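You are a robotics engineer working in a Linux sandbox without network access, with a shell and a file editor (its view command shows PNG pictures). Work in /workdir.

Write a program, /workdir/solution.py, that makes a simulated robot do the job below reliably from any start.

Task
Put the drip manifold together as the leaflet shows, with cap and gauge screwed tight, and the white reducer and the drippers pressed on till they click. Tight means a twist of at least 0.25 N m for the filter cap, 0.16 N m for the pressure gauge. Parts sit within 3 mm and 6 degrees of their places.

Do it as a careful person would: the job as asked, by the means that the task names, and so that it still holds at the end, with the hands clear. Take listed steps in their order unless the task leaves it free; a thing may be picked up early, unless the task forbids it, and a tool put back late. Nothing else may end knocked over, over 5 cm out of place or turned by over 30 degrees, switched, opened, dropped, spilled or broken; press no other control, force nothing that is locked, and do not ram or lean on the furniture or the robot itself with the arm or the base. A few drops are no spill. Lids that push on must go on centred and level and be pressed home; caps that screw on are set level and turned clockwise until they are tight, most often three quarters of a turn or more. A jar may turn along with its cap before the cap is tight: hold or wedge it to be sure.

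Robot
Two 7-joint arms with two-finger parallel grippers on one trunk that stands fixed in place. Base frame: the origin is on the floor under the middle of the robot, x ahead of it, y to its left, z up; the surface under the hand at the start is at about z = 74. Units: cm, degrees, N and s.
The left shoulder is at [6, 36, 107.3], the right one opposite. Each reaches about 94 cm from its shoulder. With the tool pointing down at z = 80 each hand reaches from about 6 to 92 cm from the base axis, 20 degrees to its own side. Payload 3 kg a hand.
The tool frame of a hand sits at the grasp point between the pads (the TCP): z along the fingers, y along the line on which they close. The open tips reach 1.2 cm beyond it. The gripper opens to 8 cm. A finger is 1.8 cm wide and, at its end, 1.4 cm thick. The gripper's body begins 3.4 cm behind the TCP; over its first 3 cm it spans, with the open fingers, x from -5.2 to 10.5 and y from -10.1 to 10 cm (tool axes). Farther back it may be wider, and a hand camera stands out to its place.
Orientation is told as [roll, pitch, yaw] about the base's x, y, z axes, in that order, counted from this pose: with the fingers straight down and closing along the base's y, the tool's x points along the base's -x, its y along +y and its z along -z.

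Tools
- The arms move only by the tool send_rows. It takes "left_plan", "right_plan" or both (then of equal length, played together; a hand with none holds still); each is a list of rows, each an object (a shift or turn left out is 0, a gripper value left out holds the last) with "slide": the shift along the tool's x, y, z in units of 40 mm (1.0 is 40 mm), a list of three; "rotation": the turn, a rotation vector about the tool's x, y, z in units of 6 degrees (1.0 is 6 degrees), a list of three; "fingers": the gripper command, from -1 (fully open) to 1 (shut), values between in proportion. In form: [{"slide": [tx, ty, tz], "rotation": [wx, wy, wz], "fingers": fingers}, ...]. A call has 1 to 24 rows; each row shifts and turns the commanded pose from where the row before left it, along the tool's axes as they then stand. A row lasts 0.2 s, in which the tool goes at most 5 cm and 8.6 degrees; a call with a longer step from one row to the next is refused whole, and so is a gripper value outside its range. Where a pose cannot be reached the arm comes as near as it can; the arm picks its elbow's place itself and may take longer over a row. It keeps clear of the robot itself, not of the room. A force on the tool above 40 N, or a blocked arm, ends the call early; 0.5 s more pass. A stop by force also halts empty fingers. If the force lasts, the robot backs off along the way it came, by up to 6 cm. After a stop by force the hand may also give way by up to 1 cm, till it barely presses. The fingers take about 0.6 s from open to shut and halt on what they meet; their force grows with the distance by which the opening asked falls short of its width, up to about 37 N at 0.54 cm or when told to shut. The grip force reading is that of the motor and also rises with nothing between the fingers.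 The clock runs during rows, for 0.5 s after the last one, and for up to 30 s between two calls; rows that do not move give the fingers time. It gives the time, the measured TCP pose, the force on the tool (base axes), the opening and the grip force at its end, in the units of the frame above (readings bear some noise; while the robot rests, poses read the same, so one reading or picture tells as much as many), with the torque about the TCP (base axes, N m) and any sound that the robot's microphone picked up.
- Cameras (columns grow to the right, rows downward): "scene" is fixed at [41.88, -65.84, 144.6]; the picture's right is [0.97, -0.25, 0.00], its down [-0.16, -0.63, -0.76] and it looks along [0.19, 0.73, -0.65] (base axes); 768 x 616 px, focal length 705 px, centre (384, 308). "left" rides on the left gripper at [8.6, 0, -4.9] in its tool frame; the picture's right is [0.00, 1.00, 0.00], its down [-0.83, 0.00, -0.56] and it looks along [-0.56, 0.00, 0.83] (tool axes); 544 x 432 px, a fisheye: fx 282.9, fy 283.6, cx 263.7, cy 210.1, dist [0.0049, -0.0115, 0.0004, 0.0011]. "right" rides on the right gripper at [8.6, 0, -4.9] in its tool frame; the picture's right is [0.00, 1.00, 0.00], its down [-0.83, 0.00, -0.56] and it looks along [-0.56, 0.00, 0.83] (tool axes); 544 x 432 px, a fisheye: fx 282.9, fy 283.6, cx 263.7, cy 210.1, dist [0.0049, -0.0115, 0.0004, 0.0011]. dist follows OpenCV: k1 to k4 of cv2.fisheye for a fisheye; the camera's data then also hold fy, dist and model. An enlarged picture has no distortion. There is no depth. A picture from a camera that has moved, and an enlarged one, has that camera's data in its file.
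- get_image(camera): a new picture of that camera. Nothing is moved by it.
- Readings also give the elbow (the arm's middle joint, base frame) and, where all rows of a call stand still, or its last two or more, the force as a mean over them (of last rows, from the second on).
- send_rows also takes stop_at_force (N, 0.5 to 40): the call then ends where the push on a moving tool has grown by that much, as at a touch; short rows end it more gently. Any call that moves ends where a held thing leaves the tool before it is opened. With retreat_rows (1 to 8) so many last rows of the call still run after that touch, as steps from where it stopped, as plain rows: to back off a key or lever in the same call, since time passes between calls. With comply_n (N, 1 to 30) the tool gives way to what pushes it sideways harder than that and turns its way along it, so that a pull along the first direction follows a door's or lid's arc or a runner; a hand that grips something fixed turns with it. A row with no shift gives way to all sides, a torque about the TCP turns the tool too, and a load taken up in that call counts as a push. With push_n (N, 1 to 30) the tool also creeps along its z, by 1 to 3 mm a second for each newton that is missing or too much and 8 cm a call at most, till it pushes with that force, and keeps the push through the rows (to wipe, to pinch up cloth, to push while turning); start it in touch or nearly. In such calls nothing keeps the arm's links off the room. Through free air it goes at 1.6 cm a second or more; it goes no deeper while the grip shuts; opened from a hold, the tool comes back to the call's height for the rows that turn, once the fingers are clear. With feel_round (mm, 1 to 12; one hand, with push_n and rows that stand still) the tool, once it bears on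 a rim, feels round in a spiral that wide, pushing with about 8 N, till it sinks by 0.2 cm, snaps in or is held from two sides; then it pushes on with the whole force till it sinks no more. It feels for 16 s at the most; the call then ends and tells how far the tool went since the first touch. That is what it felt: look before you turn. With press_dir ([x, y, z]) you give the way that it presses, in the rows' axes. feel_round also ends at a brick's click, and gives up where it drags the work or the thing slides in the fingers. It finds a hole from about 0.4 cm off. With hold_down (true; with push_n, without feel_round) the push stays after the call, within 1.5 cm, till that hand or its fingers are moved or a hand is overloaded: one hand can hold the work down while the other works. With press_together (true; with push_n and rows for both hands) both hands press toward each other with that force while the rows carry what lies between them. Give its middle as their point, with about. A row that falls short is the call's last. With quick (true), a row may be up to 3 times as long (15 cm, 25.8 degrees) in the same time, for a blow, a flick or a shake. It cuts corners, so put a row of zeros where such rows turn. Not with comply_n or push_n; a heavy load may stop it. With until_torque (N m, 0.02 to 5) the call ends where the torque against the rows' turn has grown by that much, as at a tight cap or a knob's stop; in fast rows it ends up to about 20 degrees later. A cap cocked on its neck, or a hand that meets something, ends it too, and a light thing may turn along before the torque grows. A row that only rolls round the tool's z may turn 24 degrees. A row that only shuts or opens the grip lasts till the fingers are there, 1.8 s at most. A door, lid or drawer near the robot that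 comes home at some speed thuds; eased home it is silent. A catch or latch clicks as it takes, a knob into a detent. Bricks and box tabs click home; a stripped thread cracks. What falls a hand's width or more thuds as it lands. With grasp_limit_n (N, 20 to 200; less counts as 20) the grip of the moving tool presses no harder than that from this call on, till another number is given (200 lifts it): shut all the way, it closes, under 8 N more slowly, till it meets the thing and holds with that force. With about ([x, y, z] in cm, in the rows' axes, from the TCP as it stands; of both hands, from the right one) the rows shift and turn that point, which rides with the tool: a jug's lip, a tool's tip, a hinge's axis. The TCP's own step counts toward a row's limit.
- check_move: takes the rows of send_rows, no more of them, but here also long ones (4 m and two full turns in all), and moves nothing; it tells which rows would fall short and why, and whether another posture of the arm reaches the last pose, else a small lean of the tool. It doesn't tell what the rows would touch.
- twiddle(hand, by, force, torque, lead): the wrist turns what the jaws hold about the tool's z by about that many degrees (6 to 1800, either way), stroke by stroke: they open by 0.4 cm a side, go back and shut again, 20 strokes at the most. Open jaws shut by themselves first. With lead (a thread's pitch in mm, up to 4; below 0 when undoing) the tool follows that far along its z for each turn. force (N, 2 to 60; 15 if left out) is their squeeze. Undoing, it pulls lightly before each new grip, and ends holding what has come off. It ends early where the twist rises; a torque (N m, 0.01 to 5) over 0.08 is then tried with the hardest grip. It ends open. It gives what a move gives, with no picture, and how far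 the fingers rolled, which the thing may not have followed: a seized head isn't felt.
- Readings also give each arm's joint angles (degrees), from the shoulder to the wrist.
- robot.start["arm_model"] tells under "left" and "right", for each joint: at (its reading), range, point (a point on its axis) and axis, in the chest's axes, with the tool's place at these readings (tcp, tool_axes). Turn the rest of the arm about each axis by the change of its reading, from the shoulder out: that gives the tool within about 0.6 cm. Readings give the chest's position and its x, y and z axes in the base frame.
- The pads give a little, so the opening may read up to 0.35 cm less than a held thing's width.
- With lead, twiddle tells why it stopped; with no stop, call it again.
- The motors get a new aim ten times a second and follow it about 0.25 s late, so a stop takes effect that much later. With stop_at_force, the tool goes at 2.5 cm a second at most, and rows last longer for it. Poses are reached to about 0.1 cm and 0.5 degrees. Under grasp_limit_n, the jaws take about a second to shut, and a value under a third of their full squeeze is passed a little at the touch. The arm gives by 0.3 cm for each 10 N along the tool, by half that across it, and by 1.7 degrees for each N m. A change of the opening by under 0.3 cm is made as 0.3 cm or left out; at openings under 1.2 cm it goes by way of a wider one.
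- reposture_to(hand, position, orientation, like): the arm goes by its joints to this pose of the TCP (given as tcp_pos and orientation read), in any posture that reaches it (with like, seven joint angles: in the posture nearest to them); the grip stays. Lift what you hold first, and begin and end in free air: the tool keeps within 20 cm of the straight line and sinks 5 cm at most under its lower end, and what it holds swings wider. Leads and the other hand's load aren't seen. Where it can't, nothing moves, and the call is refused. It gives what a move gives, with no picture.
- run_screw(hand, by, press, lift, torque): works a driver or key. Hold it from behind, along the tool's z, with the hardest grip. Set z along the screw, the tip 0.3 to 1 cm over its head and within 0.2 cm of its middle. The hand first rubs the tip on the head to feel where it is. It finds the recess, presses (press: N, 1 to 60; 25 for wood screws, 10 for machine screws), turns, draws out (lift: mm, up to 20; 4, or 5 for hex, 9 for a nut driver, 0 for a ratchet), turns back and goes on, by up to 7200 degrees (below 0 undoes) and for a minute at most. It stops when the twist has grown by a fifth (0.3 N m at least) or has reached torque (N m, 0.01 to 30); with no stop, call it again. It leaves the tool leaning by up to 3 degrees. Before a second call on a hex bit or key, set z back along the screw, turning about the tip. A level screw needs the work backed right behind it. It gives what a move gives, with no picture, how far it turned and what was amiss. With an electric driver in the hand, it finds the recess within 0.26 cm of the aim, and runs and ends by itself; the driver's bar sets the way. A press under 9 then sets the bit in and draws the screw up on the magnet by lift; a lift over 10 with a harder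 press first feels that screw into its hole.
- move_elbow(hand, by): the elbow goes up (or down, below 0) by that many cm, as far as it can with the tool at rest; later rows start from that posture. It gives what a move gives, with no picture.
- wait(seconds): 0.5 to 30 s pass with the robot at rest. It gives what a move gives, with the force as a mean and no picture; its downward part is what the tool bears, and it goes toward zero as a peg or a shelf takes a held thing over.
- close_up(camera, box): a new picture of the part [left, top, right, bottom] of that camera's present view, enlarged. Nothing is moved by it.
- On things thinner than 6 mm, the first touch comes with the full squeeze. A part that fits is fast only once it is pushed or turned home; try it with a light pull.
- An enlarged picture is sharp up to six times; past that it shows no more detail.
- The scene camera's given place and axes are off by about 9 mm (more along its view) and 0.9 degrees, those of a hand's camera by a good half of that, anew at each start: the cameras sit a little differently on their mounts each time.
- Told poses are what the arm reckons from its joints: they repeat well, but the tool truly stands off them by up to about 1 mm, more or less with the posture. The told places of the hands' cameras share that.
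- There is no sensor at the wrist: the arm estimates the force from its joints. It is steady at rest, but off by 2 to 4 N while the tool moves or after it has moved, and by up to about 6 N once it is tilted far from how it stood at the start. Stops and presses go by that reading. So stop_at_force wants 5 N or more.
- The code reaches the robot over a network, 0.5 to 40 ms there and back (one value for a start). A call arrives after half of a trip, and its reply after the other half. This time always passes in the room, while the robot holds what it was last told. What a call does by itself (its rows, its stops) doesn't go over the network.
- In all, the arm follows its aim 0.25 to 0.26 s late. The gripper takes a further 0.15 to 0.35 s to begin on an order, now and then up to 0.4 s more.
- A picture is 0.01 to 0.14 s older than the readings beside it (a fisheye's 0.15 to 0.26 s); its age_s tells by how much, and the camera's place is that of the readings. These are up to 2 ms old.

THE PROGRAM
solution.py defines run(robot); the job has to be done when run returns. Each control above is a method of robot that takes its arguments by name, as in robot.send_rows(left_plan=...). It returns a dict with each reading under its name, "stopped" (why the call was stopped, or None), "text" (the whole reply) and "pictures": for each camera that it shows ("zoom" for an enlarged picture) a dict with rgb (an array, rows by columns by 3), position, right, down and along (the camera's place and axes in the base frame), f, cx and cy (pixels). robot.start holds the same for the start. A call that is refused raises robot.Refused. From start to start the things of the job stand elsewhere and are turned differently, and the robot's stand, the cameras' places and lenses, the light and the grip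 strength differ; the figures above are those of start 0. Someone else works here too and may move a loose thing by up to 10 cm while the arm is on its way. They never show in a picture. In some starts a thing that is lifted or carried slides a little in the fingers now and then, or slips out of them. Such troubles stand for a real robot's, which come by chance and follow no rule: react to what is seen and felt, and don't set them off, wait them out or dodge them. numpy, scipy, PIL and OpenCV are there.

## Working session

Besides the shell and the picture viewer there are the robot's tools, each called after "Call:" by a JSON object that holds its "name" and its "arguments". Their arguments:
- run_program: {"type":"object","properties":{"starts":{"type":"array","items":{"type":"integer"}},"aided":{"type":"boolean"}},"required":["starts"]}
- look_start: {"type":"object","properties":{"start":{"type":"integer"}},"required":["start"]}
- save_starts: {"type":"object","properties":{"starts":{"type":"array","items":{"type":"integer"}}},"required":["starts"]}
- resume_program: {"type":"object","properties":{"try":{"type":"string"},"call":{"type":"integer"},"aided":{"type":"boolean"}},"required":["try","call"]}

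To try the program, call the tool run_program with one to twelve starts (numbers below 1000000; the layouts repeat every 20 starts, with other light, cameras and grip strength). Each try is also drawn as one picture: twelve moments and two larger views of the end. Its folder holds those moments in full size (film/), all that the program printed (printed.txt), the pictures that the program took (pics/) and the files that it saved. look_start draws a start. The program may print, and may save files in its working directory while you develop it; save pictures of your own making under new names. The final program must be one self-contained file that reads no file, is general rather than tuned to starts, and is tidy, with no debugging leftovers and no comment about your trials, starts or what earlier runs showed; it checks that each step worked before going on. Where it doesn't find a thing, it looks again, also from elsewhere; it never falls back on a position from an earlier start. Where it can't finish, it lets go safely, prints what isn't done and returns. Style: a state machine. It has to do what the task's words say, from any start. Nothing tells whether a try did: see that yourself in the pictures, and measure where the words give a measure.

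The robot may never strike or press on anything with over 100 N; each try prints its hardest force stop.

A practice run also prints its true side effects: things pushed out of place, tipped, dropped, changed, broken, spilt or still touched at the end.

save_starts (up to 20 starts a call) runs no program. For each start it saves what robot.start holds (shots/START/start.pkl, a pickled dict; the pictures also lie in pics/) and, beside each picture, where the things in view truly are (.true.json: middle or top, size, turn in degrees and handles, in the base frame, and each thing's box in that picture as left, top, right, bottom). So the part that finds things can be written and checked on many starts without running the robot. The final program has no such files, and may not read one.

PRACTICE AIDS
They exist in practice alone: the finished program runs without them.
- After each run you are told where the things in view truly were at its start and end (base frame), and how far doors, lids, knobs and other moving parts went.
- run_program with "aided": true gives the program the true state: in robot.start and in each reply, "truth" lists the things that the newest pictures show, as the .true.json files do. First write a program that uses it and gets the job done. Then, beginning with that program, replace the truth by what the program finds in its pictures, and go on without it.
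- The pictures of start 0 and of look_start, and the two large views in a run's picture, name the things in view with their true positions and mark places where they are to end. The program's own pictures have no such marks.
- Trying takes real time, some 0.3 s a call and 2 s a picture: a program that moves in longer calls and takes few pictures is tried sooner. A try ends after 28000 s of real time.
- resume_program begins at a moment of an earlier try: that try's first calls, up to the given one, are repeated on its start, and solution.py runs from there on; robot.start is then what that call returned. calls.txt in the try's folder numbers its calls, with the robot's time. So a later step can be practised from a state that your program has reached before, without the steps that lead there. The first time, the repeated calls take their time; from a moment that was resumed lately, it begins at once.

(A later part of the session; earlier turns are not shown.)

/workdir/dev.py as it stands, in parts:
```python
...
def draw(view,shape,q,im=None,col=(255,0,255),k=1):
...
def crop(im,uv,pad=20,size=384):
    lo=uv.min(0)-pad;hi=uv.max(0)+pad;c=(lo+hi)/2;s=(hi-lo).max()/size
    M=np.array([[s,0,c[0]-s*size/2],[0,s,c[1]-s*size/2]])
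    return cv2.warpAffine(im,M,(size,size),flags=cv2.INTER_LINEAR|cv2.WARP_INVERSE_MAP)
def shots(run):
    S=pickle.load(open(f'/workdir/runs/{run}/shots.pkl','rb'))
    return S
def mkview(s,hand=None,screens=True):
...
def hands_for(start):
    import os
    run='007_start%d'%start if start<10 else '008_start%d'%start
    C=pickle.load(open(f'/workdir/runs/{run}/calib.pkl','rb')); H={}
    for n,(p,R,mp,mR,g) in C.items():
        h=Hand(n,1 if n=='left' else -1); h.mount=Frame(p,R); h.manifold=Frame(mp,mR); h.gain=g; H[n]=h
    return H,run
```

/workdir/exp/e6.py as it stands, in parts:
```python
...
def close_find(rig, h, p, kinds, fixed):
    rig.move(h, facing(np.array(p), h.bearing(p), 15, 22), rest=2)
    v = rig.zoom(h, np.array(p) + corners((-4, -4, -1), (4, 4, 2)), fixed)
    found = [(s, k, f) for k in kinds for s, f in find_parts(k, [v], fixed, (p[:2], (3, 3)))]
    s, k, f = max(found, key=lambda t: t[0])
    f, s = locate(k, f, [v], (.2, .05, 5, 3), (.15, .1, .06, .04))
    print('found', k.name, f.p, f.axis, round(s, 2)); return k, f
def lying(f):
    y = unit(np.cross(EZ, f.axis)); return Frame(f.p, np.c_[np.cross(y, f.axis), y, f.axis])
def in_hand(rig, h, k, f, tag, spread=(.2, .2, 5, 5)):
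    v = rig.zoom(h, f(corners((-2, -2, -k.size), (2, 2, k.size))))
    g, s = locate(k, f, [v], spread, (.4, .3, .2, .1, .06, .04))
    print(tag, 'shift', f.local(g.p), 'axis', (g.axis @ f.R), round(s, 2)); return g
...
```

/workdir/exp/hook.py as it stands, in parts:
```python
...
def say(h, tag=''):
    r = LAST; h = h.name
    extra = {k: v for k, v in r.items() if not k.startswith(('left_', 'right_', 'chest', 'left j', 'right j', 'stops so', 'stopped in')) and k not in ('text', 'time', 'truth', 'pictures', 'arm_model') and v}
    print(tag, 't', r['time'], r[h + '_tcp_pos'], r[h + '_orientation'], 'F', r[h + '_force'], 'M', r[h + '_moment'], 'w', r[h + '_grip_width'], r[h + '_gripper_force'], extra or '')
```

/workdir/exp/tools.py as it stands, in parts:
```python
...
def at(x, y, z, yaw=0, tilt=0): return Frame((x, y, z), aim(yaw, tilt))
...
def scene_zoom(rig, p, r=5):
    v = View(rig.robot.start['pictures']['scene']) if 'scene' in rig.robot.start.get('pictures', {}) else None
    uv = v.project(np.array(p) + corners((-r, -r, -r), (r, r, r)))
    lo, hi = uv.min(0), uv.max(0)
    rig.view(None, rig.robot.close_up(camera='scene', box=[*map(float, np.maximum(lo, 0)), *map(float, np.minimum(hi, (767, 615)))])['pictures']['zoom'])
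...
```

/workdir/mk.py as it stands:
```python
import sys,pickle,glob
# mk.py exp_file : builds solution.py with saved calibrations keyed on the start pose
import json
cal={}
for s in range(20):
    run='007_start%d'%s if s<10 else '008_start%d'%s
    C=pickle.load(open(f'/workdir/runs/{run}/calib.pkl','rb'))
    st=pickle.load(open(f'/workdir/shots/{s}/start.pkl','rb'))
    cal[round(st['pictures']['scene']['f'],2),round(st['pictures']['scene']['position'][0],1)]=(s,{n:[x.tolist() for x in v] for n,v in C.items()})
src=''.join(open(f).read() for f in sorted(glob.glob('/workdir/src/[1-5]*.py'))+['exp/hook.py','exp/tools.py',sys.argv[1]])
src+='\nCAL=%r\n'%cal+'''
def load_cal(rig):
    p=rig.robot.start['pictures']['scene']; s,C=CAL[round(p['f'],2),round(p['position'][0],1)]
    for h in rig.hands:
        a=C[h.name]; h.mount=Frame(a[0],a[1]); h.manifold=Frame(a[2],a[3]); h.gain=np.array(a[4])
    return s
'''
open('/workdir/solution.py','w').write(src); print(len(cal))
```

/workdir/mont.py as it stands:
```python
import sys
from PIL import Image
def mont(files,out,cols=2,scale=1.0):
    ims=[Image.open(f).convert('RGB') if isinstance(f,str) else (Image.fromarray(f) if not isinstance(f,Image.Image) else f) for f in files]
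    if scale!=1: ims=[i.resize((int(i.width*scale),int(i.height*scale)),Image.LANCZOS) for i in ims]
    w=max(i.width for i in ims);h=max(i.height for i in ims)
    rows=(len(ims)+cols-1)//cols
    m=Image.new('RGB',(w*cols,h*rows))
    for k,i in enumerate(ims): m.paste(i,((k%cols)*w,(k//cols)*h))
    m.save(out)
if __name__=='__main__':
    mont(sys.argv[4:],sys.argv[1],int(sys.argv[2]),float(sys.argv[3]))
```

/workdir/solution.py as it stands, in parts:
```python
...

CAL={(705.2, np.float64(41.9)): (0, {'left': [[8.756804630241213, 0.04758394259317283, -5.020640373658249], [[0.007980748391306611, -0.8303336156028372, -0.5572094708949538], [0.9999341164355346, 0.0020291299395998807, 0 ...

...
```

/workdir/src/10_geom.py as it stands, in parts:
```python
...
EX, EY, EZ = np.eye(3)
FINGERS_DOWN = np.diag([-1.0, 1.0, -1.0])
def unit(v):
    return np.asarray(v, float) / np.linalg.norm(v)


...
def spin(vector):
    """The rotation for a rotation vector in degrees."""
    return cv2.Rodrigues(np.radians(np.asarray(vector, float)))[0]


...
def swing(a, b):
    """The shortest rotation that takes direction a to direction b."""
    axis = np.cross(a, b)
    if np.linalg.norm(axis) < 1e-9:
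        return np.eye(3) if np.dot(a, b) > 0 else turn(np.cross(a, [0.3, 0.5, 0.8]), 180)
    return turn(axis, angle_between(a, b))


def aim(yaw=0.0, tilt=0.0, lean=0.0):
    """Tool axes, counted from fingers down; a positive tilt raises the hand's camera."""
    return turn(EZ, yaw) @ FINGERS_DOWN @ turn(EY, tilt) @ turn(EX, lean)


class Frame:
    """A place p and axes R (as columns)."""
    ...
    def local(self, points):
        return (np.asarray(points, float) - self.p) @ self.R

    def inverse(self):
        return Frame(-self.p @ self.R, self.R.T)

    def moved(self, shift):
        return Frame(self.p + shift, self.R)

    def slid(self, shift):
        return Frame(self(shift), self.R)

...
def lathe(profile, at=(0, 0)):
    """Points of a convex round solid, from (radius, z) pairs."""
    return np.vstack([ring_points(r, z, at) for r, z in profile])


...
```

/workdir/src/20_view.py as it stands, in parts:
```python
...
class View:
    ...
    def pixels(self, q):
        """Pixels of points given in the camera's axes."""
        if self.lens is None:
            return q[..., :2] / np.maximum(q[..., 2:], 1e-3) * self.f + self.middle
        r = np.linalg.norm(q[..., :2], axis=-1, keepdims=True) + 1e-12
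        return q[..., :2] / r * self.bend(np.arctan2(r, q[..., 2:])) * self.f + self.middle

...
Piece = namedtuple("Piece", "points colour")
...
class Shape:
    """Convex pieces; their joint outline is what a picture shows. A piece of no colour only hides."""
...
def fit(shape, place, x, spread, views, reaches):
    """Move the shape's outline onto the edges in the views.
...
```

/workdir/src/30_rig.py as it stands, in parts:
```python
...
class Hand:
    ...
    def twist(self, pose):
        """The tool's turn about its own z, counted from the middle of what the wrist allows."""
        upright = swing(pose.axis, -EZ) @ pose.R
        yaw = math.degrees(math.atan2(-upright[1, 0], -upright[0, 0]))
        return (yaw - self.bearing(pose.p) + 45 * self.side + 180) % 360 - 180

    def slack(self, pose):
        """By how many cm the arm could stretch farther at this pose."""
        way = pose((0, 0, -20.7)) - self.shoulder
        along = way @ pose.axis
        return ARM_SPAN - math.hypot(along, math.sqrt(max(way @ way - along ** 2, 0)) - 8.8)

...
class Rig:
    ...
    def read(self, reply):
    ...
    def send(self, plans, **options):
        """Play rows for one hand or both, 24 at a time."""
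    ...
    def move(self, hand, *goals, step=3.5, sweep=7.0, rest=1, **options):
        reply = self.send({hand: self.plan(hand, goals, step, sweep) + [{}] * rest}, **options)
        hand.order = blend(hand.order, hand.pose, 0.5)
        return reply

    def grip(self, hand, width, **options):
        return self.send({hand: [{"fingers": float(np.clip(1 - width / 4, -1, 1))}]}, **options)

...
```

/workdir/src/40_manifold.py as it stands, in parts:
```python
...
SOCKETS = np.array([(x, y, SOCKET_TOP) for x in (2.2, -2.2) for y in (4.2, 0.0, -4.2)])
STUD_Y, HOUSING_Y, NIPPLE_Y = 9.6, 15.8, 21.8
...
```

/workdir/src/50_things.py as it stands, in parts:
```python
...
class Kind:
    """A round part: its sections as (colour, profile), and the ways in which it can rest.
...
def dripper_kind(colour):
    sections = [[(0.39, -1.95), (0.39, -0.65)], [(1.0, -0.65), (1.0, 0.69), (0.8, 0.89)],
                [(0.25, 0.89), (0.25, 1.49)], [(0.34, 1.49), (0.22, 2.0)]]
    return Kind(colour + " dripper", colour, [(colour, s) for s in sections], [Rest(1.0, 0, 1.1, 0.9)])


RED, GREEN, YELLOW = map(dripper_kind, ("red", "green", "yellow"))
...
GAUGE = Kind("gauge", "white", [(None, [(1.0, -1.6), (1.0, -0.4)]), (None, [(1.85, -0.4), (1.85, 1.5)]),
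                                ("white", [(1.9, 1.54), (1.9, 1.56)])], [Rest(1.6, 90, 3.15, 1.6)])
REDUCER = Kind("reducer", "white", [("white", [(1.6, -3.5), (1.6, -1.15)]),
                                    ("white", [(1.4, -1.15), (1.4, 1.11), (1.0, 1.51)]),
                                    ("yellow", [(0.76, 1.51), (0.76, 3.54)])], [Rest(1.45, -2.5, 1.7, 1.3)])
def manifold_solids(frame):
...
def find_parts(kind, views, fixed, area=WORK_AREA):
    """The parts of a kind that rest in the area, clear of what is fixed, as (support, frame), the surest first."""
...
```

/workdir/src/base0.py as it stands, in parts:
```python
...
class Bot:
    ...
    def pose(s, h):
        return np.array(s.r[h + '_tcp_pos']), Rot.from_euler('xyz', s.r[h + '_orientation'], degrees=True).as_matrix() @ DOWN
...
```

```bash
cd /workdir && head -52 runs/021_start11/printed.txt | cut -c1-200; cat > show.py <<'E'
from dev import *
# show.py run out cols size idx... : montage of the recorded pictures
run,out,cols,size=sys.argv[1],sys.argv[2],int(sys.argv[3]),int(sys.argv[4])
S=shots(run); idx=[]
for a in sys.argv[5:]:
    if '-' in a[1:]: lo,hi=a.split('-'); idx+=range(int(lo),min(int(hi)+1,len(S)))
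    else: idx.append(int(a)%len(S))
ims=[]
for i in idx or range(len(S)):
    im=cv2.imdecode(S[i]['png'],1); k=size/max(im.shape[:2]); im=cv2.resize(im,None,fx=k,fy=k,interpolation=cv2.INTER_AREA)
    c=np.zeros((size,size,3),np.uint8); c[:im.shape[0],:im.shape[1]]=im[:size,:size]
    cv2.putText(c,f"{i} {S[i]['cam'][0]} {S[i]['who'][1]}",(3,14),0,0.45,(255,0,255),1); ims.append(c)
mont(ims,out,cols,1); print(len(S))
E
python3 show.py 021_start11 v/a.png 7 260 0-20
```

```text
found red dripper [47.36 -6.07 74.82] [0.99 0.16 0.06] 0.93
twist 101.01614880118154
down t 15.4 [45.65, -6.37, 75.42] [0.1, -3.5, 8.9] F [0.3, -0.5, -0.9] M [0.13, 0.1, 0.08] w 2.81 0.1 
grip t 16.8 [45.65, -6.37, 75.43] [0.1, -3.5, 9.4] F [-0.2, 0.1, -1.0] M [0.01, 0.07, 0.1] w 0.67 24.7 
A t 24.1 [47.95, -0.03, 84.52] [0.0, -45.2, -89.7] F [-1.5, 0.1, -2.9] M [-0.16, -0.21, 0.28] w 0.67 24.3 
by A shift [-0.1  -0.01  0.11] axis [0.1  0.02 0.99] 0.69
by B shift [-0.2   0.01 -0.06] axis [ 0.06 -0.    1.  ] 0.85
at B t 36.3 [48.01, -2.06, 85.75] [-0.2, -48.4, 90.1] F [-2.6, -1.9, 0.1] M [0.28, 0.03, 0.13] w 3.25 0.1 
by B near shift [-0.35  0.03 -0.17] axis [-0.01  0.    1.  ] 0.65
B grip t 37.5 [48.01, -2.06, 85.75] [-0.2, -48.4, 90.1] F [-3.1, -1.8, 0.1] M [0.31, -0.01, 0.13] w 1.91 28.1 
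A t 37.5 [47.97, -0.01, 84.53] [0.0, -45.2, -89.7] F [-1.2, -1.3, -3.2] M [0.0, -0.28, 0.28] w 0.67 24.0 
B holds, by A shift [ 0.17 -0.    0.22] axis [ 0.05 -0.    1.  ] 0.71
B holds, by B shift [-0.19  0.05 -0.09] axis [ 0.01 -0.    1.  ] 0.77
over t 55.0 [66.85, -4.62, 82.84] [-0.3, 0.0, 0.1] F [-0.8, 0.0, 1.4] M [-0.03, 0.02, 0.29] w 1.91 27.1 
over socket shift [-0.15  0.05 -0.1 ] axis [ 0.05 -0.    1.  ] 0.68
step 1.46 t 56.5 [66.84, -4.61, 82.61] [-0.3, 0.0, 0.1] F [-0.6, 0.1, 1.4] M [0.0, 0.09, 0.34] w 1.91 28.6 
step 1.17 t 57.8 [66.84, -4.59, 82.32] [-0.3, 0.1, 0.1] F [-0.8, -0.3, 1.7] M [0.14, -0.05, 0.31] w 1.91 27.6 
step 0.96 t 59.2 [66.85, -4.59, 82.11] [-0.3, 0.0, 0.1] F [-0.5, 0.0, 1.3] M [0.11, 0.08, 0.3] w 1.91 28.2 
step 0.70 t 60.5 [66.84, -4.58, 81.85] [-0.3, 0.1, 0.1] F [-0.7, -0.3, 1.2] M [0.11, -0.02, 0.33] w 1.91 27.8 
step 0.45 t 61.8 [66.84, -4.59, 81.6] [-0.3, 0.1, 0.1] F [-0.7, -0.3, 1.8] M [0.0, -0.03, 0.29] w 1.91 28.7 
step 0.21 t 63.2 [66.84, -4.57, 81.36] [-0.3, 0.0, 0.1] F [-0.4, -0.6, 1.3] M [0.07, 0.02, 0.28] w 1.91 27.8 
step 0.09 t 64.5 [66.88, -4.55, 81.24] [-0.3, 0.0, 0.2] F [-0.4, -0.4, 3.4] M [0.24, 0.11, 0.12] w 1.91 28.1 
step 0.08 t 65.8 [66.92, -4.54, 81.23] [-0.2, -0.1, 0.1] F [-2.4, -1.5, 8.8] M [0.23, 0.12, 0.12] w 1.91 27.2 
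step 0.07 t 67.2 [66.92, -4.56, 81.22] [-0.1, -0.2, 0.2] F [-1.2, -0.8, 12.0] M [0.22, 0.11, 0.11] w 1.91 28.0 
seated shift [ 0.05 -0.01  0.13] axis [-0.02 -0.    1.  ] 0.85
found red dripper [53.67 -5.83 74.81] [0.91 0.41 0.05] 0.95
twist 112.03605639130484
down t 89.1 [52.1, -6.51, 75.39] [-0.1, -2.9, 24.2] F [-0.8, 1.6, -1.5] M [-0.24, -0.1, 0.12] w 2.75 0.0 
grip t 90.8 [52.1, -6.51, 75.38] [-0.1, -2.8, 24.2] F [-0.9, 1.5, -1.5] M [-0.22, -0.11, 0.11] w 0.67 24.1 
A t 99.0 [47.99, -0.03, 84.45] [0.2, -45.2, -89.7] F [-0.1, -1.0, -3.1] M [-0.13, -0.28, 0.14] w 0.67 23.5 
by A shift [-0.19  0.    0.12] axis [0.08 0.01 1.  ] 0.8
by B shift [-0.33  0.06 -0.04] axis [ 0.05 -0.01  1.  ] 0.88
at B t 110.9 [48.06, -1.91, 85.83] [-0.2, -47.2, 90.2] F [-2.8, -1.7, 0.5] M [0.32, -0.01, -0.06] w 3.19 0.0 
by B near shift [-0.26 -0.01 -0.13] axis [-0.02  0.01  1.  ] 0.78
B grip t 112.1 [48.04, -1.92, 85.83] [-0.2, -47.2, 90.2] F [-3.6, -1.9, 0.7] M [0.34, 0.0, -0.03] w 1.91 27.9 
A t 112.1 [47.98, -0.01, 84.47] [0.1, -45.1, -89.7] F [-1.5, 1.0, -3.3] M [-0.21, -0.27, 0.32] w 0.67 23.9 
B holds, by A shift [ 0.22 -0.02  0.21] axis [ 0.05 -0.    1.  ] 0.8
B holds, by B shift [-0.15  0.03 -0.06] axis [0.01 0.01 1.  ] 0.81
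over t 129.6 [66.77, -8.7, 82.89] [0.0, 0.2, 0.1] F [-0.2, 1.0, 0.6] M [-0.03, 0.19, 0.33] w 1.91 28.4 
over socket shift [-0.07  0.02 -0.04] axis [0.05 0.   1.  ] 0.68
step 1.46 t 131.1 [66.78, -8.69, 82.61] [0.0, 0.2, 0.1] F [-0.7, 0.7, 0.5] M [0.02, 0.08, 0.27] w 1.91 28.3 
step 1.23 t 132.4 [66.77, -8.68, 82.38] [0.0, 0.2, 0.1] F [-0.8, 1.1, 0.9] M [-0.09, -0.06, 0.22] w 1.91 27.7 
step 1.00 t 133.8 [66.89, -8.75, 82.15] [0.0, 0.1, 0.1] F [1.2, -1.1, 2.4] M [0.02, -0.06, 0.18] w 1.91 28.0 
step 0.70 t 135.1 [66.91, -8.75, 81.85] [-0.1, 0.1, 0.1] F [1.8, -1.5, 1.1] M [-0.01, 0.09, 0.28] w 1.91 28.0 
step 0.41 t 136.4 [66.91, -8.74, 81.56] [-0.1, 0.2, 0.1] F [2.6, -2.1, 0.9] M [-0.04, 0.22, 0.19] w 1.91 28.2 
step 0.16 t 137.8 [66.89, -8.77, 81.31] [0.0, 0.2, 0.1] F [2.7, -1.7, 0.7] M [-0.02, -0.04, 0.2] w 1.91 28.2 
step 0.14 t 139.1 [66.9, -8.75, 81.29] [-0.1, 0.1, 0.1] F [1.6, -2.4, 4.9] M [-0.06, -0.07, 0.23] w 1.91 28.2 
step 0.13 t 140.4 [66.9, -8.75, 81.28] [0.0, 0.1, 0.1] F [1.7, -1.6, 8.9] M [-0.04, -0.02, 0.21] w 1.91 27.7 
step 0.11 t 141.8 [66.92, -8.75, 81.26] [0.0, 0.0, 0.2] F [-0.3, -3.0, 15.0] M [-0.07, 0.0, 0.23] w 1.91 28.2 
seated shift [ 0.06 -0.1   0.16] axis [-0.02  0.    1.  ] 0.85
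found green dripper [ 53.02 -13.11  74.82] [-0.27  0.96 -0.08] 0.89
twist -162.51370450401282
33
```

View /workdir/v/a.png

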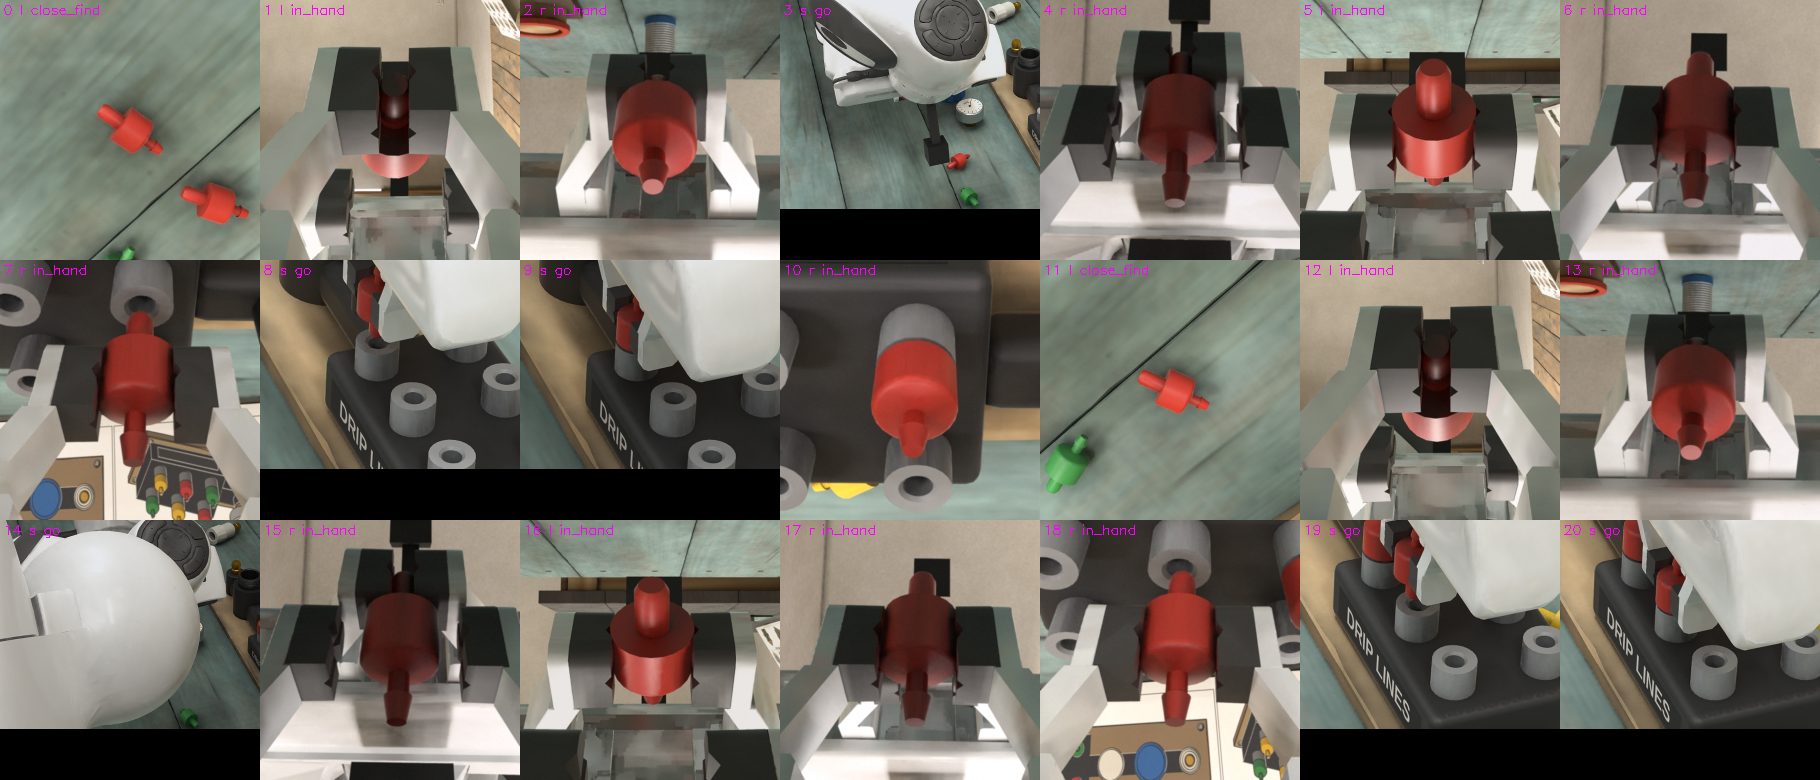

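```bash
cd /workdir
cat > t10.py <<'E'
from dev import *
H,_=hands_for(11); S=shots('021_start11')
V=[mkview(x,H.get(x['cam'])) for x in S]
def model(x):
    rs,zs,rs2,rb,z0,z1,rc,z2,rn,z3,r4,z4,r5=x
    return [[(rs2,zs),(rs,zs+.15),(rs,z0)],[(rb,z0),(rb,z1),(rc,z2)],[(rn,z2),(rn,z3)],[(r4,z3),(r5,z4)]]
x0=np.array([.39,-1.95,.3,1,-.65,.69,.8,.89,.25,1.49,.34,2.0,.22])
def pts(x): return np.vstack([lathe(p) for p in model(x)])
shape=Shape([Piece(lathe(p),'red') for p in model(x0)])
groups=[([0],Frame((47.4,-6.05,75),swing(EZ,(.99,.16,0)))),([11],Frame((53.65,-5.83,75),swing(EZ,(.91,.41,0)))),
 ([5,6],V[6].tool@Frame((0,0,.55),FINGERS_DOWN)),([16,17],V[17].tool@Frame((0,0,.55),FINGERS_DOWN)),
 ([10],Frame(H['right'].manifold(SOCKETS[3])+(0,0,.8))),([21],Frame(H['right'].manifold(SOCKETS[4])+(0,0,.8)))]
sp=[(.3,.3,.01,5,5)]*2+[(.3,.3,.3,5,5)]*2+[(.03,.03,.2,2,2)]*2
who={id(V[i]):g for g,(idx,_) in enumerate(groups) for i in idx}
def place(x,v):
    g=who[id(v)]; y=x[13+5*g:18+5*g]; f=groups[g][1]
    return v.camera.local(Frame(f.p+y[:3],f.R@spin((y[3],y[4],0)))(pts(x[:13])))
views=[V[i] for idx,_ in groups for i in idx]
spread=np.r_[[.1]*13,np.ravel(sp)]; spread[4]=.001
r=fit(shape,place,np.r_[x0,np.zeros(30)],spread,views,(.4,.3,.2,.15,.1,.08,.06,.05,.05))
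print(model(r.x[:13].round(3))); print(r.x[13:].reshape(-1,5),r.support,r.error)
ims=[crop(draw(v,shape,place(r.x,v)),v.pixels(place(r.x,v)),20,400) for v in views]
mont(ims,'v/a.png',4)
E
python3 t10.py | sed 's/np.float64//g'
```

```text
[[((0.311), (-1.929)), ((0.389), (-1.7790000000000001)), ((0.389), (-0.65))], [((0.993), (-0.65)), ((0.993), (0.666)), ((0.868), (0.783))], [((0.247), (0.783)), ((0.247), (1.437))], [((0.326), (1.437)), ((0.215), (1.949))]]
[[-0.031  0.026 -0.001  1.026  0.195]
 [ 0.014  0.06  -0.001  0.686  0.555]
 [-0.013  0.06  -0.041  0.414  0.325]
 [-0.016 -0.01  -0.074  0.696 -0.193]
 [-0.021 -0.006  0.079  0.182 -0.265]
 [-0.014  0.021  0.102 -0.053 -0.14 ]] 0.8896 0.5386140128028009
```

View /workdir/v/a.png

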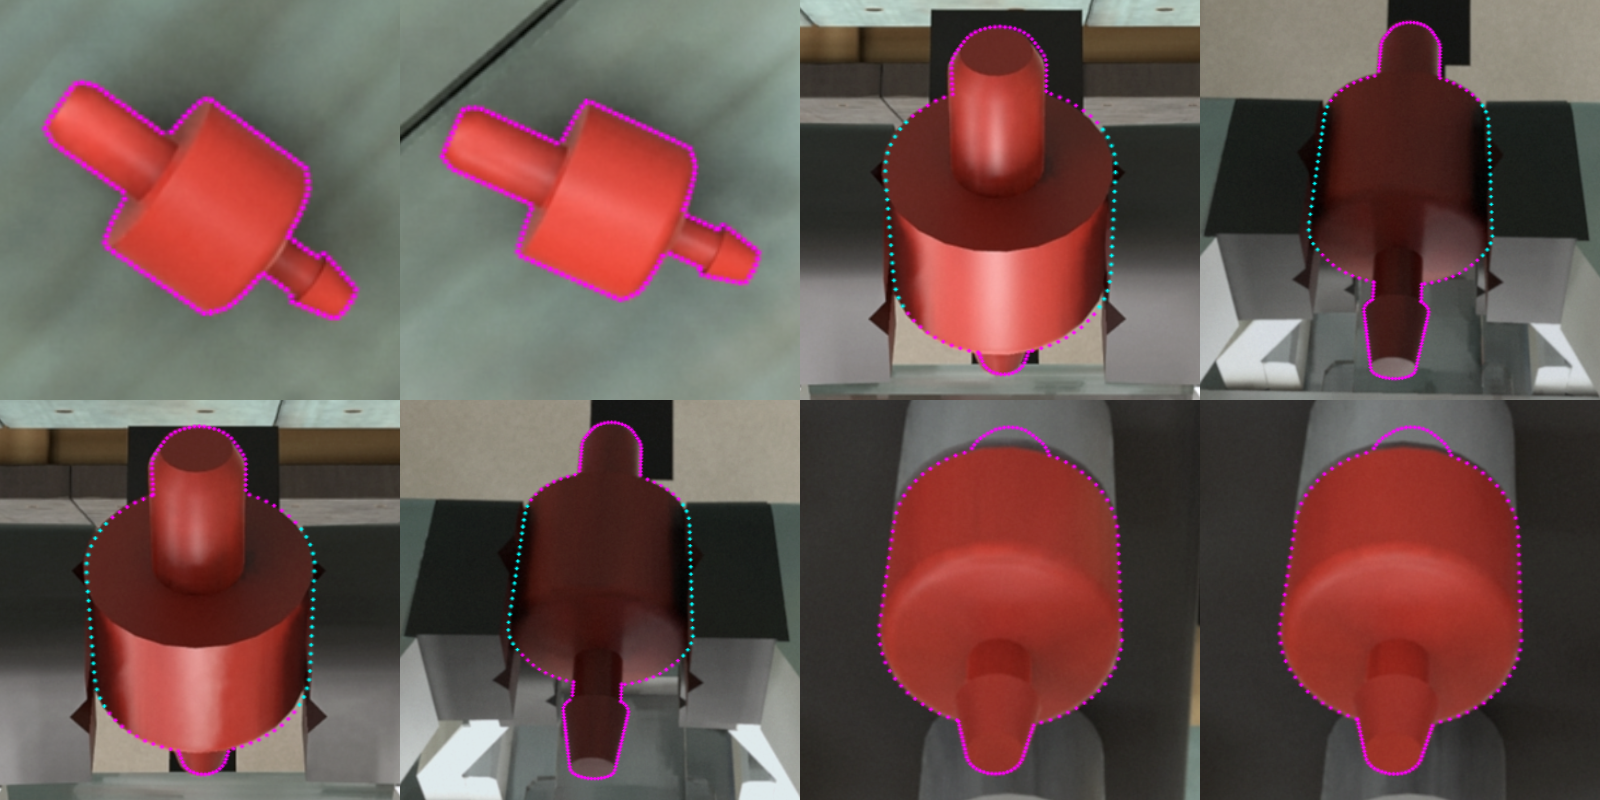

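```bash
cd /workdir && python3 - <<'E'
s=open('src/50_things.py').read()
a=s.index("    sections = [[(0.39"); b=s.index("    return Kind(colour + ")
s=s[:a]+"""    sections = [[(0.31, -1.93), (0.39, -1.78), (0.39, -0.65)], [(1.0, -0.65), (1.0, 0.66), (0.87, 0.78)],
                [(0.25, 0.78), (0.25, 1.44)], [(0.33, 1.44), (0.215, 1.95)]]
"""+s[b:]
open('src/50_things.py','w').write(s)
s=open('exp/e6.py').read()
s=s[:s.index('def go(')]+'''
def transfer(rig, A_, B_, k, f, ha, hb, wa, wb, depth):
    f = lying(f); pose = f @ Frame((0, 0, ha), aim(0, -90)); pose.p[2] = depth
    print('twist', A_.twist(pose)); s = A_.side
    rig.move(A_, pose.moved((0, 0, 14)), pose.moved((0, 0, 4))); rig.grip(A_, wa)
    rig.move(A_, pose, step=0.7, rest=2, stop_at_force=8); say(A_, 'down')
    rig.grip(A_, 0, grasp_limit_n=200); say(A_, 'grip')
    held = A_.pose.inverse() @ f
    rig.move(A_, pose.moved((0, 0, 14)))
    A = Frame((48, 0, 84.5), aim(-90 * s, -45))
    rig.move(A_, A.moved((0, 0, 5)), A, rest=2); say(A_, 'A')
    f = A_.pose @ held
    B = Frame(f((0, 0, hb)), aim(90 * s, -45))
    rig.move(B_, B.slid((0, 0, -16)).moved((0, 0, 4)), B.slid((0, 0, -5.5)), rest=2); rig.grip(B_, wb)
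    in_hand(rig, A_, k, f, 'by A')
    f = in_hand(rig, B_, k, f, 'by B')
    z = -f.axis; y = unit(B.R[:, 1] - z * (z @ B.R[:, 1]))
    B = Frame(f((0, 0, hb)), np.c_[np.cross(y, z), y, z])
    rig.move(B_, B.slid((0, 0, -2.5)), B, step=0.7, rest=2, stop_at_force=8); say(B_, 'at B')
    rig.grip(B_, 0, grasp_limit_n=200); say(B_, 'B grip'); say(A_, 'A')
    rig.grip(A_, wa); held = B_.pose.inverse() @ f
    rig.move(A_, A_.pose.slid((0, 0, -5)), rest=2)
    in_hand(rig, A_, k, B_.pose @ held, 'B holds, by A')
    in_hand(rig, B_, k, B_.pose @ held, 'B holds, by B')
    rig.move(A_, A_.pose.slid((0, 0, -12)), A_.park)
    return held
def steps(rig, h, goal, n, d=0.25):
    for j in range(n):
        r = rig.send({h: [{'slide': [0, 0, d / 4]}, {}, {}, {}]}); say(h, 'step %.2f' % (h.pose.p[2] - goal.p[2]))
        if r['stopped'] or r.get('heard'): print(r['text'][:600]); break
def go(rig, L, R):
    st = load_cal(rig); fixed = manifold_solids(L.manifold)
    T = {t['name']: t['centre'] for t in rig.robot.start['truth']}
    P = sorted([t['centre'] for t in rig.robot.start['truth'] if t['name'] == 'dripper'], key=lambda c: np.hypot(c[0] - 6, c[1] - 36))
    rig.move(R, R.park)
    k, f = close_find(rig, L, T['pressure gauge'], [GAUGE], fixed)
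    rig.move(L, at(*f.p[:2], 86)); rig.grip(L, 6); rig.move(L, at(*f.p[:2], 76.3), step=1.5, rest=2)
    rig.grip(L, 0, grasp_limit_n=200); say(L, 'gauge'); held = L.pose.inverse() @ f
    s = L.manifold((0, STUD_Y, 0)); s[2] = 74
    rig.move(L, at(*f.p[:2], 88), at(s[0], s[1], 88, -45), at(s[0], s[1], 83.2, -45), rest=2); scene_zoom(rig, s + (0, 0, 7), 4)
    in_hand(rig, L, k, L.pose @ held, 'gauge in hand')
    r = rig.move(L, at(s[0], s[1], 81.0, -45), step=0.3, rest=2, stop_at_force=6); say(L, 'set'); scene_zoom(rig, s + (0, 0, 7), 4)
    for i in range(16):
        z = L.pose.p[2]
        r = rig.send({L: [{'rotation': [0, 0, 1.5]}] * 10}, push_n=5, until_torque=0.3); say(L, 'turn %d' % i)
        if r['stopped']: print(r['text'][:500]); break
        z = L.pose.p[2]; rig.grip(L, 5.2); rig.move(L, at(s[0], s[1], z, -45), sweep=8, rest=2); rig.grip(L, 0)
    rig.grip(L, 5.5); rig.move(L, L.pose.moved((0, 0, 10)), rest=2); scene_zoom(rig, s + (0, 0, 7), 4)
    in_hand(rig, L, k, Frame(s + (0, 0, 7)), 'gauge on', (.1, .5, 2, 2))
    rig.move(L, L.park)
    k, f = close_find(rig, R, T['pressure reducer'], [REDUCER], fixed)
    held = transfer(rig, R, L, k, f, -2.4, 0.6, 4.6, 4.4, 75.5)
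    s = L.manifold((0, NIPPLE_Y, 5.0)); goal = Frame(s + (0, 0, 3.5 + 0.6), aim(-90))
    rig.move(L, L.pose.moved((0, 0, 11)), goal.moved((0, 0, 12)), goal.moved((0, 0, 3.0)), rest=2)
    in_hand(rig, L, k, L.pose @ held, 'over nipple'); scene_zoom(rig, s + (0, 0, 2), 4)
    rig.move(L, goal.moved((0, 0, -0.5)), step=0.3, rest=2, stop_at_force=6); say(L, 'touch %.2f' % (L.pose.p[2] - goal.p[2])); scene_zoom(rig, s + (0, 0, 2), 4)
    steps(rig, L, goal, 8, 0.15); scene_zoom(rig, s + (0, 0, 2), 4)
    rig.grip(L, 4.4); rig.move(L, goal.moved((0, 0, 8)), rest=2); in_hand(rig, L, k, Frame(s + (0, 0, 3.5)), 'seated')
    rig.move(L, goal.moved((0, 0, 14)))
    for i, p in enumerate(P[:2]):
        k, f = close_find(rig, L, p, [RED, GREEN, YELLOW], fixed)
        if abs(L.twist(lying(f) @ Frame((0, 0, -1.75), aim(0, -90)))) > 150: continue
        held = transfer(rig, L, R, k, f, -1.75, 0.65, 2.8, 3.2, 75.36)
        s = R.manifold(SOCKETS[3 + i]); goal = Frame(s + (0, 0, 0.65 + 0.65), aim(0))
        rig.move(R, R.pose.moved((0, 0, 9)), goal.moved((0, 0, 12)), goal.moved((0, 0, 2.0)), rest=2)
        rig.move(R, goal.moved((0, 0, -0.5)), step=0.3, rest=2, stop_at_force=6); say(R, 'touch %.2f' % (R.pose.p[2] - goal.p[2]))
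        if i == 0: steps(rig, R, goal, 8, 0.15)
        else:
            r = rig.send({R: [{}] * 10}, push_n=25); say(R, 'push %.2f' % (R.pose.p[2] - goal.p[2])); print(r['text'][:600])
        scene_zoom(rig, s, 3)
        rig.grip(R, 2.8); rig.move(R, goal.moved((0, 0, 6)), rest=2)
        in_hand(rig, R, k, Frame(s + (0, 0, 0.65)), 'seated')
        rig.move(R, goal.moved((0, 0, 14)), R.park)
'''
open('exp/e7.py','w').write(s)
E
python3 mk.py exp/e7.py; python3 - <<'E'
from dev import *
for s in (2,19,18,4):
    H,run=hands_for(s); V=[mkview(x,H.get(x['cam'])) for x in shots(run)]; V=[v for v in V if v.lens is not None]
    sup,f=find_parts(REDUCER,V,[])[0]
    y=unit(np.cross(EZ,f.axis)); f=Frame(f.p,np.c_[np.cross(y,f.axis),y,f.axis]); pose=f@Frame((0,0,-2),aim(0,-90))
    print(s,f.p,f.axis,H['right'].twist(pose),H['right'].slack(pose))
E
```

```text
20
2 [48.182  5.571 75.45 ] [-0.664  0.746 -0.059] 44.01024259914476 20.31449543990349Traceback (most recent call last):
  File "<stdin>", line 4, in <module>
IndexError: list index out of range
```

Call:
{"name": "run_program", "arguments": {"starts": [2], "aided": true}}

```text
start 2: the program ran to its end; ended at 223 s after 114 calls; force stops 0; side effects: none; picture: runs/022_start2/film.png
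truly, at the start (base frame, cm): mesh filter middle [75.0, 27.0, 77.0], turned 78.0 degrees; rubber seal middle [58.0, 17.2, 76.2], turned -90.0 degrees; filter cap middle [69.8, 14.0, 75.9], turned 72.0 degrees; pressure gauge middle [69.2, 28.9, 75.6], turned 11.0 degrees; pressure reducer middle [48.2, 5.6, 75.5], turned -138.0 degrees; dripper middle [54.6, -20.2, 75.0], turned 48.0 degrees; dripper middle [63.2, -27.8, 75.0], turned -30.0 degrees; dripper middle [72.0, -32.7, 75.0], turned -151.0 degrees; dripper middle [60.1, -4.2, 75.0], turned -83.0 degrees; dripper middle [50.7, -40.5, 75.0], turned -179.0 degrees; dripper middle [52.4, -33.4, 75.0], turned 145.0 degrees; leaflet middle [89.4, -13.1, 87.3], turned -91.0 degrees
truly, at the end (base frame, cm): mesh filter middle [75.0, 27.0, 77.0], turned 78.0 degrees; rubber seal middle [58.0, 17.2, 76.2], turned -90.0 degrees; filter cap middle [69.8, 14.0, 75.9], turned 72.0 degrees; pressure gauge middle [69.0, -9.2, 81.2], turned 124.0 degrees; pressure reducer middle [69.0, 3.0, 82.5], turned 180.0 degrees; dripper middle [49.1, -39.2, 75.0], turned -75.0 degrees; dripper middle [63.2, -27.8, 75.0], turned -30.0 degrees; dripper middle [72.0, -32.7, 75.0], turned -151.0 degrees; dripper middle [60.1, -4.2, 75.0], turned -83.0 degrees; dripper middle [53.3, -40.5, 75.0], turned 0.0 degrees; dripper middle [59.2, -38.1, 75.0], turned -34.0 degrees
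ce: 32.3
left_joint angles: [47.0, 49.0, -24.2, 85.7, 23.5, 50.3, -74.8]
left_elbow: [28.1, 17.2, 122.39]
right_tcp_pos: [46.06, -44.04, 104.06]
right_orientation: [0.0, 0.1, 0.1]
right_force: [-1.0, 0.7, -1.6]
right_mean force: [-1.03, 0.56, -1.58]
right_moment: [-0.09, -0.06, 0.05]
right_grip_width: 4.58
right_gripper_force: 0.0
right_joint angles: [-140.6, 32.7, 132.1, 145
seated shift [-0.02  0.03  0.  ] axis [-0.    0.02  1.  ] 0.74
found green dripper [60.14 -4.31 74.85] [-0.12  0.99 -0.01] 1.0
found red dripper [ 54.55 -20.28  74.88] [-0.2  -0.98 -0.01] 1.0
twist -8.69838212081126
down t 172.8 [54.95, -18.51, 75.32] [0.0, 0.3, -101.7] F [0.3, 1.5, 0.8] M [-0.16, 0.08, -0.09] w 2.83 0.1 
grip t 173.9 [54.95, -18.51, 75.32] [0.0, 0.3, -102.2] F [0.4, 1.2, 0.6] M [-0.15, 0.11, -0.09] w 0.64 31.8 
A t 179.3 [48.03, -0.03, 84.49] [0.0, -44.9, -90.1] F [-0.8, 0.1, 1.5] M [0.11, 0.12, -0.2] w 0.0 23.4 
by A shift [0. 0. 0.] axis [0. 0. 1.] 0.0
by B shift [ 0.16  0.2  -0.12] axis [0.   0.01 1.  ] 0.03
at B t 191.1 [48.22, -2.18, 85.68] [0.8, -45.1, 90.0] F [1.3, -2.2, -2.2] M [0.88, 0.17, 0.15] w 3.18 0.1 
B grip t 192.3 [48.25, -2.1, 85.69] [0.8, -45.1, 90.0] F [0.8, -2.4, -2.1] M [0.83, 0.08, 0.09] w 0.0 25.3 
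A t 192.3 [48.02, -0.01, 84.5] [0.0, -44.9, -90.1] F [-1.5, 0.1, 2.5] M [0.19, 0.07, -0.18] w 0.0 23.0 
B holds, by A shift [-0.02 -0.01  0.02] axis [0. 0. 1.] 0.18
B holds, by B shift [0. 0. 0.] axis [ 0. -0.  1.] 0.0
touch -0.02 t 211.8 [66.77, -18.76, 81.12] [0.1, 0.0, 0.1] F [-0.1, 0.6, -0.7] M [-0.05, -0.01, 0.05] w 0.0 25.1 {'stopped': "stopped in row 11 (right hand): the force on the tool changed by as much as was asked; the commanded pose now lies on the row's line, as far along as the tool got"}
push -0.03 t 214.3 [66.77, -18.76, 81.11] [0.0, 0.0, 0.1] F [-10.3, -3.0, 24.7] M [-0.12, 0.28, 0.03] w 0.0 24.8 
time: 214.3
left_tcp_pos: [45.95, 43.98, 104.04]
left_orientation: [-0.1, 0.1, -0.1]
left_force: [-1.2, 0.4, 0.3]
left_mean force: [-1.14, 0.44, 0.36]
left_moment: [0.01, -0.2, -0.1]
left_grip_width: 2.8
left_gripper_force: 0.0
left_joint angles: [-9.0, -22.1, -2.2, 146.5, -0.9, 55.7, -10.7]
left_elbow: [1.8, 35.71, 139.72]
right_tcp_pos: [66.77, -18.76, 81.11]
right_orientation: [0.0, 0.0, 0.1]
right_force: [-10.3, -3.0, 24.7]
right_mean force: [-9.54, -2.77, 22.52]
right_moment: [-0.12, 0.28, 0.03]
right_grip_width: 0.0
right_gripper_force: 24.8
right_joint angles: [-11.1, 40.5, 28.2, 106.9,
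seated shift [0. 0. 0.] axis [0. 0. 1.] 0.0
```

```bash
cd /workdir && grep -v '^left_\|^right_\|^time' runs/022_start2/printed.txt | head -44 | cut -c1-260; python3 show.py 022_start2 v/a.png 6 300 0-17
```

```text
found gauge [69.22 28.97 75.62] [ 0.01 -0.    1.  ] 0.93
gauge t 13.1 [69.22, 28.98, 76.26] [0.2, 0.0, -0.1] F [1.5, -0.6, -0.1] M [0.13, 0.19, -0.09] w 4.12 32.1 
gauge in hand shift [-0.35  0.07  0.1 ] axis [-0.03  0.02  1.  ] 0.69
set t 21.2 [69.11, -9.23, 82.43] [0.1, -0.2, -44.9] F [-0.1, 0.6, -0.2] M [-0.05, 0.15, -0.11] w 4.12 32.1 {'stopped': "stopped in row 6 (left hand): the force on the tool changed by as much as was asked; the commanded pose now lies on the row's line, as far a
turn 0 t 24.6 [68.95, -9.25, 82.09] [-0.1, 0.0, -134.7] F [-5.0, 3.6, 5.2] M [-0.02, 0.04, 0.05] w 4.12 32.0 
turn 1 t 34.0 [68.86, -9.33, 81.85] [-0.2, -0.2, -135.2] F [-8.0, 2.3, 4.1] M [0.11, 0.23, 0.0] w 4.12 32.4 
turn 2 t 43.7 [68.86, -9.34, 81.43] [-0.2, 0.0, -135.0] F [-9.5, 2.3, 5.0] M [-0.18, 0.1, -0.05] w 4.12 32.1 
turn 3 t 54.2 [68.92, -9.25, 81.11] [0.0, -0.1, -135.3] F [-2.6, 0.0, 4.2] M [0.18, 0.1, -0.04] w 4.09 32.3 
turn 4 t 63.3 [68.93, -9.27, 81.05] [-0.2, -0.1, -135.0] F [-5.9, 3.3, 4.4] M [-0.1, 0.13, -0.06] w 4.09 32.0 
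turn 5 t 72.6 [68.9, -9.27, 80.73] [0.0, 0.0, -134.8] F [-6.5, 0.9, 6.1] M [0.17, 0.09, 0.01] w 4.09 32.1 
turn 6 t 81.2 [68.96, -9.26, 80.21] [0.2, 0.3, -65.2] F [0.7, 0.5, 0.0] M [0.02, 0.11, -0.42] w 2.32 31.4 {'stopped': 'stopped in row 4 (left hand): the torque grew by the amount asked; the commanded pose is now the measured one'}
gauge on shift [-0.11  0.08  0.4 ] axis [-0.02 -0.01  1.  ] 0.87
found reducer [48.15  5.63 75.43] [-0.66  0.74 -0.08] 0.8
twist 44.33996649017439
down t 103.7 [49.75, 3.84, 75.54] [0.1, 4.5, 131.5] F [0.8, -0.2, 1.5] M [0.05, 0.0, 0.1] w 4.61 0.0 
grip t 105.2 [49.8, 3.87, 75.61] [-0.1, 4.5, 131.5] F [-0.9, 0.7, 4.4] M [-0.07, -0.04, 0.08] w 3.09 32.0 
A t 111.3 [48.02, 0.05, 84.48] [-0.5, -45.1, 90.5] F [1.6, -0.7, -2.6] M [0.64, 0.18, 0.2] w 3.08 31.5 
by A shift [-0.   -0.05 -0.01] axis [-0.01  0.01  1.  ] 0.54
by B shift [-0.09 -0.1  -0.1 ] axis [-0.01  0.    1.  ] 0.55
at B t 123.3 [48.06, 2.03, 86.61] [0.4, -44.5, -89.8] F [-0.5, 0.3, 0.8] M [0.09, 0.08, -0.15] w 4.42 0.1 
B grip t 124.4 [48.06, 2.03, 86.61] [0.5, -44.6, -89.8] F [-0.5, 0.0, 1.9] M [0.07, 0.08, -0.24] w 2.73 32.2 
A t 124.4 [48.04, 0.03, 84.49] [-0.4, -45.1, 90.4] F [2.8, -0.6, -2.9] M [0.83, 0.23, 0.28] w 3.08 31.8 
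B holds, by A shift [0.17 0.01 0.17] axis [0.06 0.   1.  ] 0.41
B holds, by B shift [ 0.01 -0.05 -0.08] axis [ 0.01 -0.    1.  ] 0.48
over nipple shift [-0.04 -0.05 -0.12] axis [ 0.01 -0.01  1.  ] 0.64
touch 0.17 t 143.0 [69.03, 2.95, 83.21] [0.2, -0.1, -89.8] F [-1.6, 0.7, 0.9] M [-0.01, -0.06, -0.1] w 2.73 32.5 {'stopped': "stopped in row 14 (left hand): the force on the tool changed by as much as was asked; the commanded pose now lies on the row's line, a
step 0.16 t 144.4 [69.02, 2.95, 83.2] [0.3, -0.1, -89.8] F [-1.2, 0.5, 2.6] M [0.02, -0.06, -0.09] w 2.73 32.1 
step 0.16 t 145.7 [69.04, 2.92, 83.2] [0.3, 0.2, -89.9] F [-2.4, 1.7, 6.3] M [-0.06, 0.08, -0.09] w 2.73 31.8 
step 0.15 t 147.1 [69.04, 2.92, 83.19] [0.3, 0.2, -89.9] F [-3.3, 1.3, 8.1] M [-0.08, 0.11, -0.09] w 2.73 32.1 
step 0.15 t 148.4 [69.06, 2.92, 83.19] [0.3, 0.2, -89.9] F [-4.5, 1.7, 11.5] M [-0.04, 0.17, -0.09] w 2.73 32.0 
step 0.14 t 149.8 [69.07, 2.92, 83.18] [0.1, 0.1, -89.9] F [-5.8, 2.5, 13.5] M [-0.05, 0.17, -0.08] w 2.73 31.5 
step 0.13 t 151.1 [69.07, 2.92, 83.17] [0.1, 0.1, -89.9] F [-7.4, 3.3, 16.8] M [-0.02, 0.21, -0.07] w 2.73 32.6 
step 0.05 t 152.4 [68.98, 2.92, 83.09] [0.2, 0.1, -89.9] F [-7.2, 2.1, 15.3] M [0.13, 0.26, -0.05] w 2.73 32.3 {'heard': 'snap'}
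seated shift [-0.02  0.03  0.  ] axis [-0.    0.02  1.  ] 0.74
found green dripper [60.14 -4.31 74.85] [-0.12  0.99 -0.01] 1.0
found red dripper [ 54.55 -20.28  74.88] [-0.2  -0.98 -0.01] 1.0
twist -8.69838212081126
down t 172.8 [54.95, -18.51, 75.32] [0.0, 0.3, -101.7] F [0.3, 1.5, 0.8] M [-0.16, 0.08, -0.09] w 2.83 0.1 
grip t 173.9 [54.95, -18.51, 75.32] [0.0, 0.3, -102.2] F [0.4, 1.2, 0.6] M [-0.15, 0.11, -0.09] w 0.64 31.8 
A t 179.3 [48.03, -0.03, 84.49] [0.0, -44.9, -90.1] F [-0.8, 0.1, 1.5] M [0.11, 0.12, -0.2] w 0.0 23.4 
by A shift [0. 0. 0.] axis [0. 0. 1.] 0.0
by B shift [ 0.16  0.2  -0.12] axis [0.   0.01 1.  ] 0.03
at B t 191.1 [48.22, -2.18, 85.68] [0.8, -45.1, 90.0] F [1.3, -2.2, -2.2] M [0.88, 0.17, 0.15] w 3.18 0.1 
B grip t 192.3 [48.25, -2.1, 85.69] [0.8, -45.1, 90.0] F [0.8, -2.4, -2.1] M [0.83, 0.08, 0.09] w 0.0 25.3 
24
```

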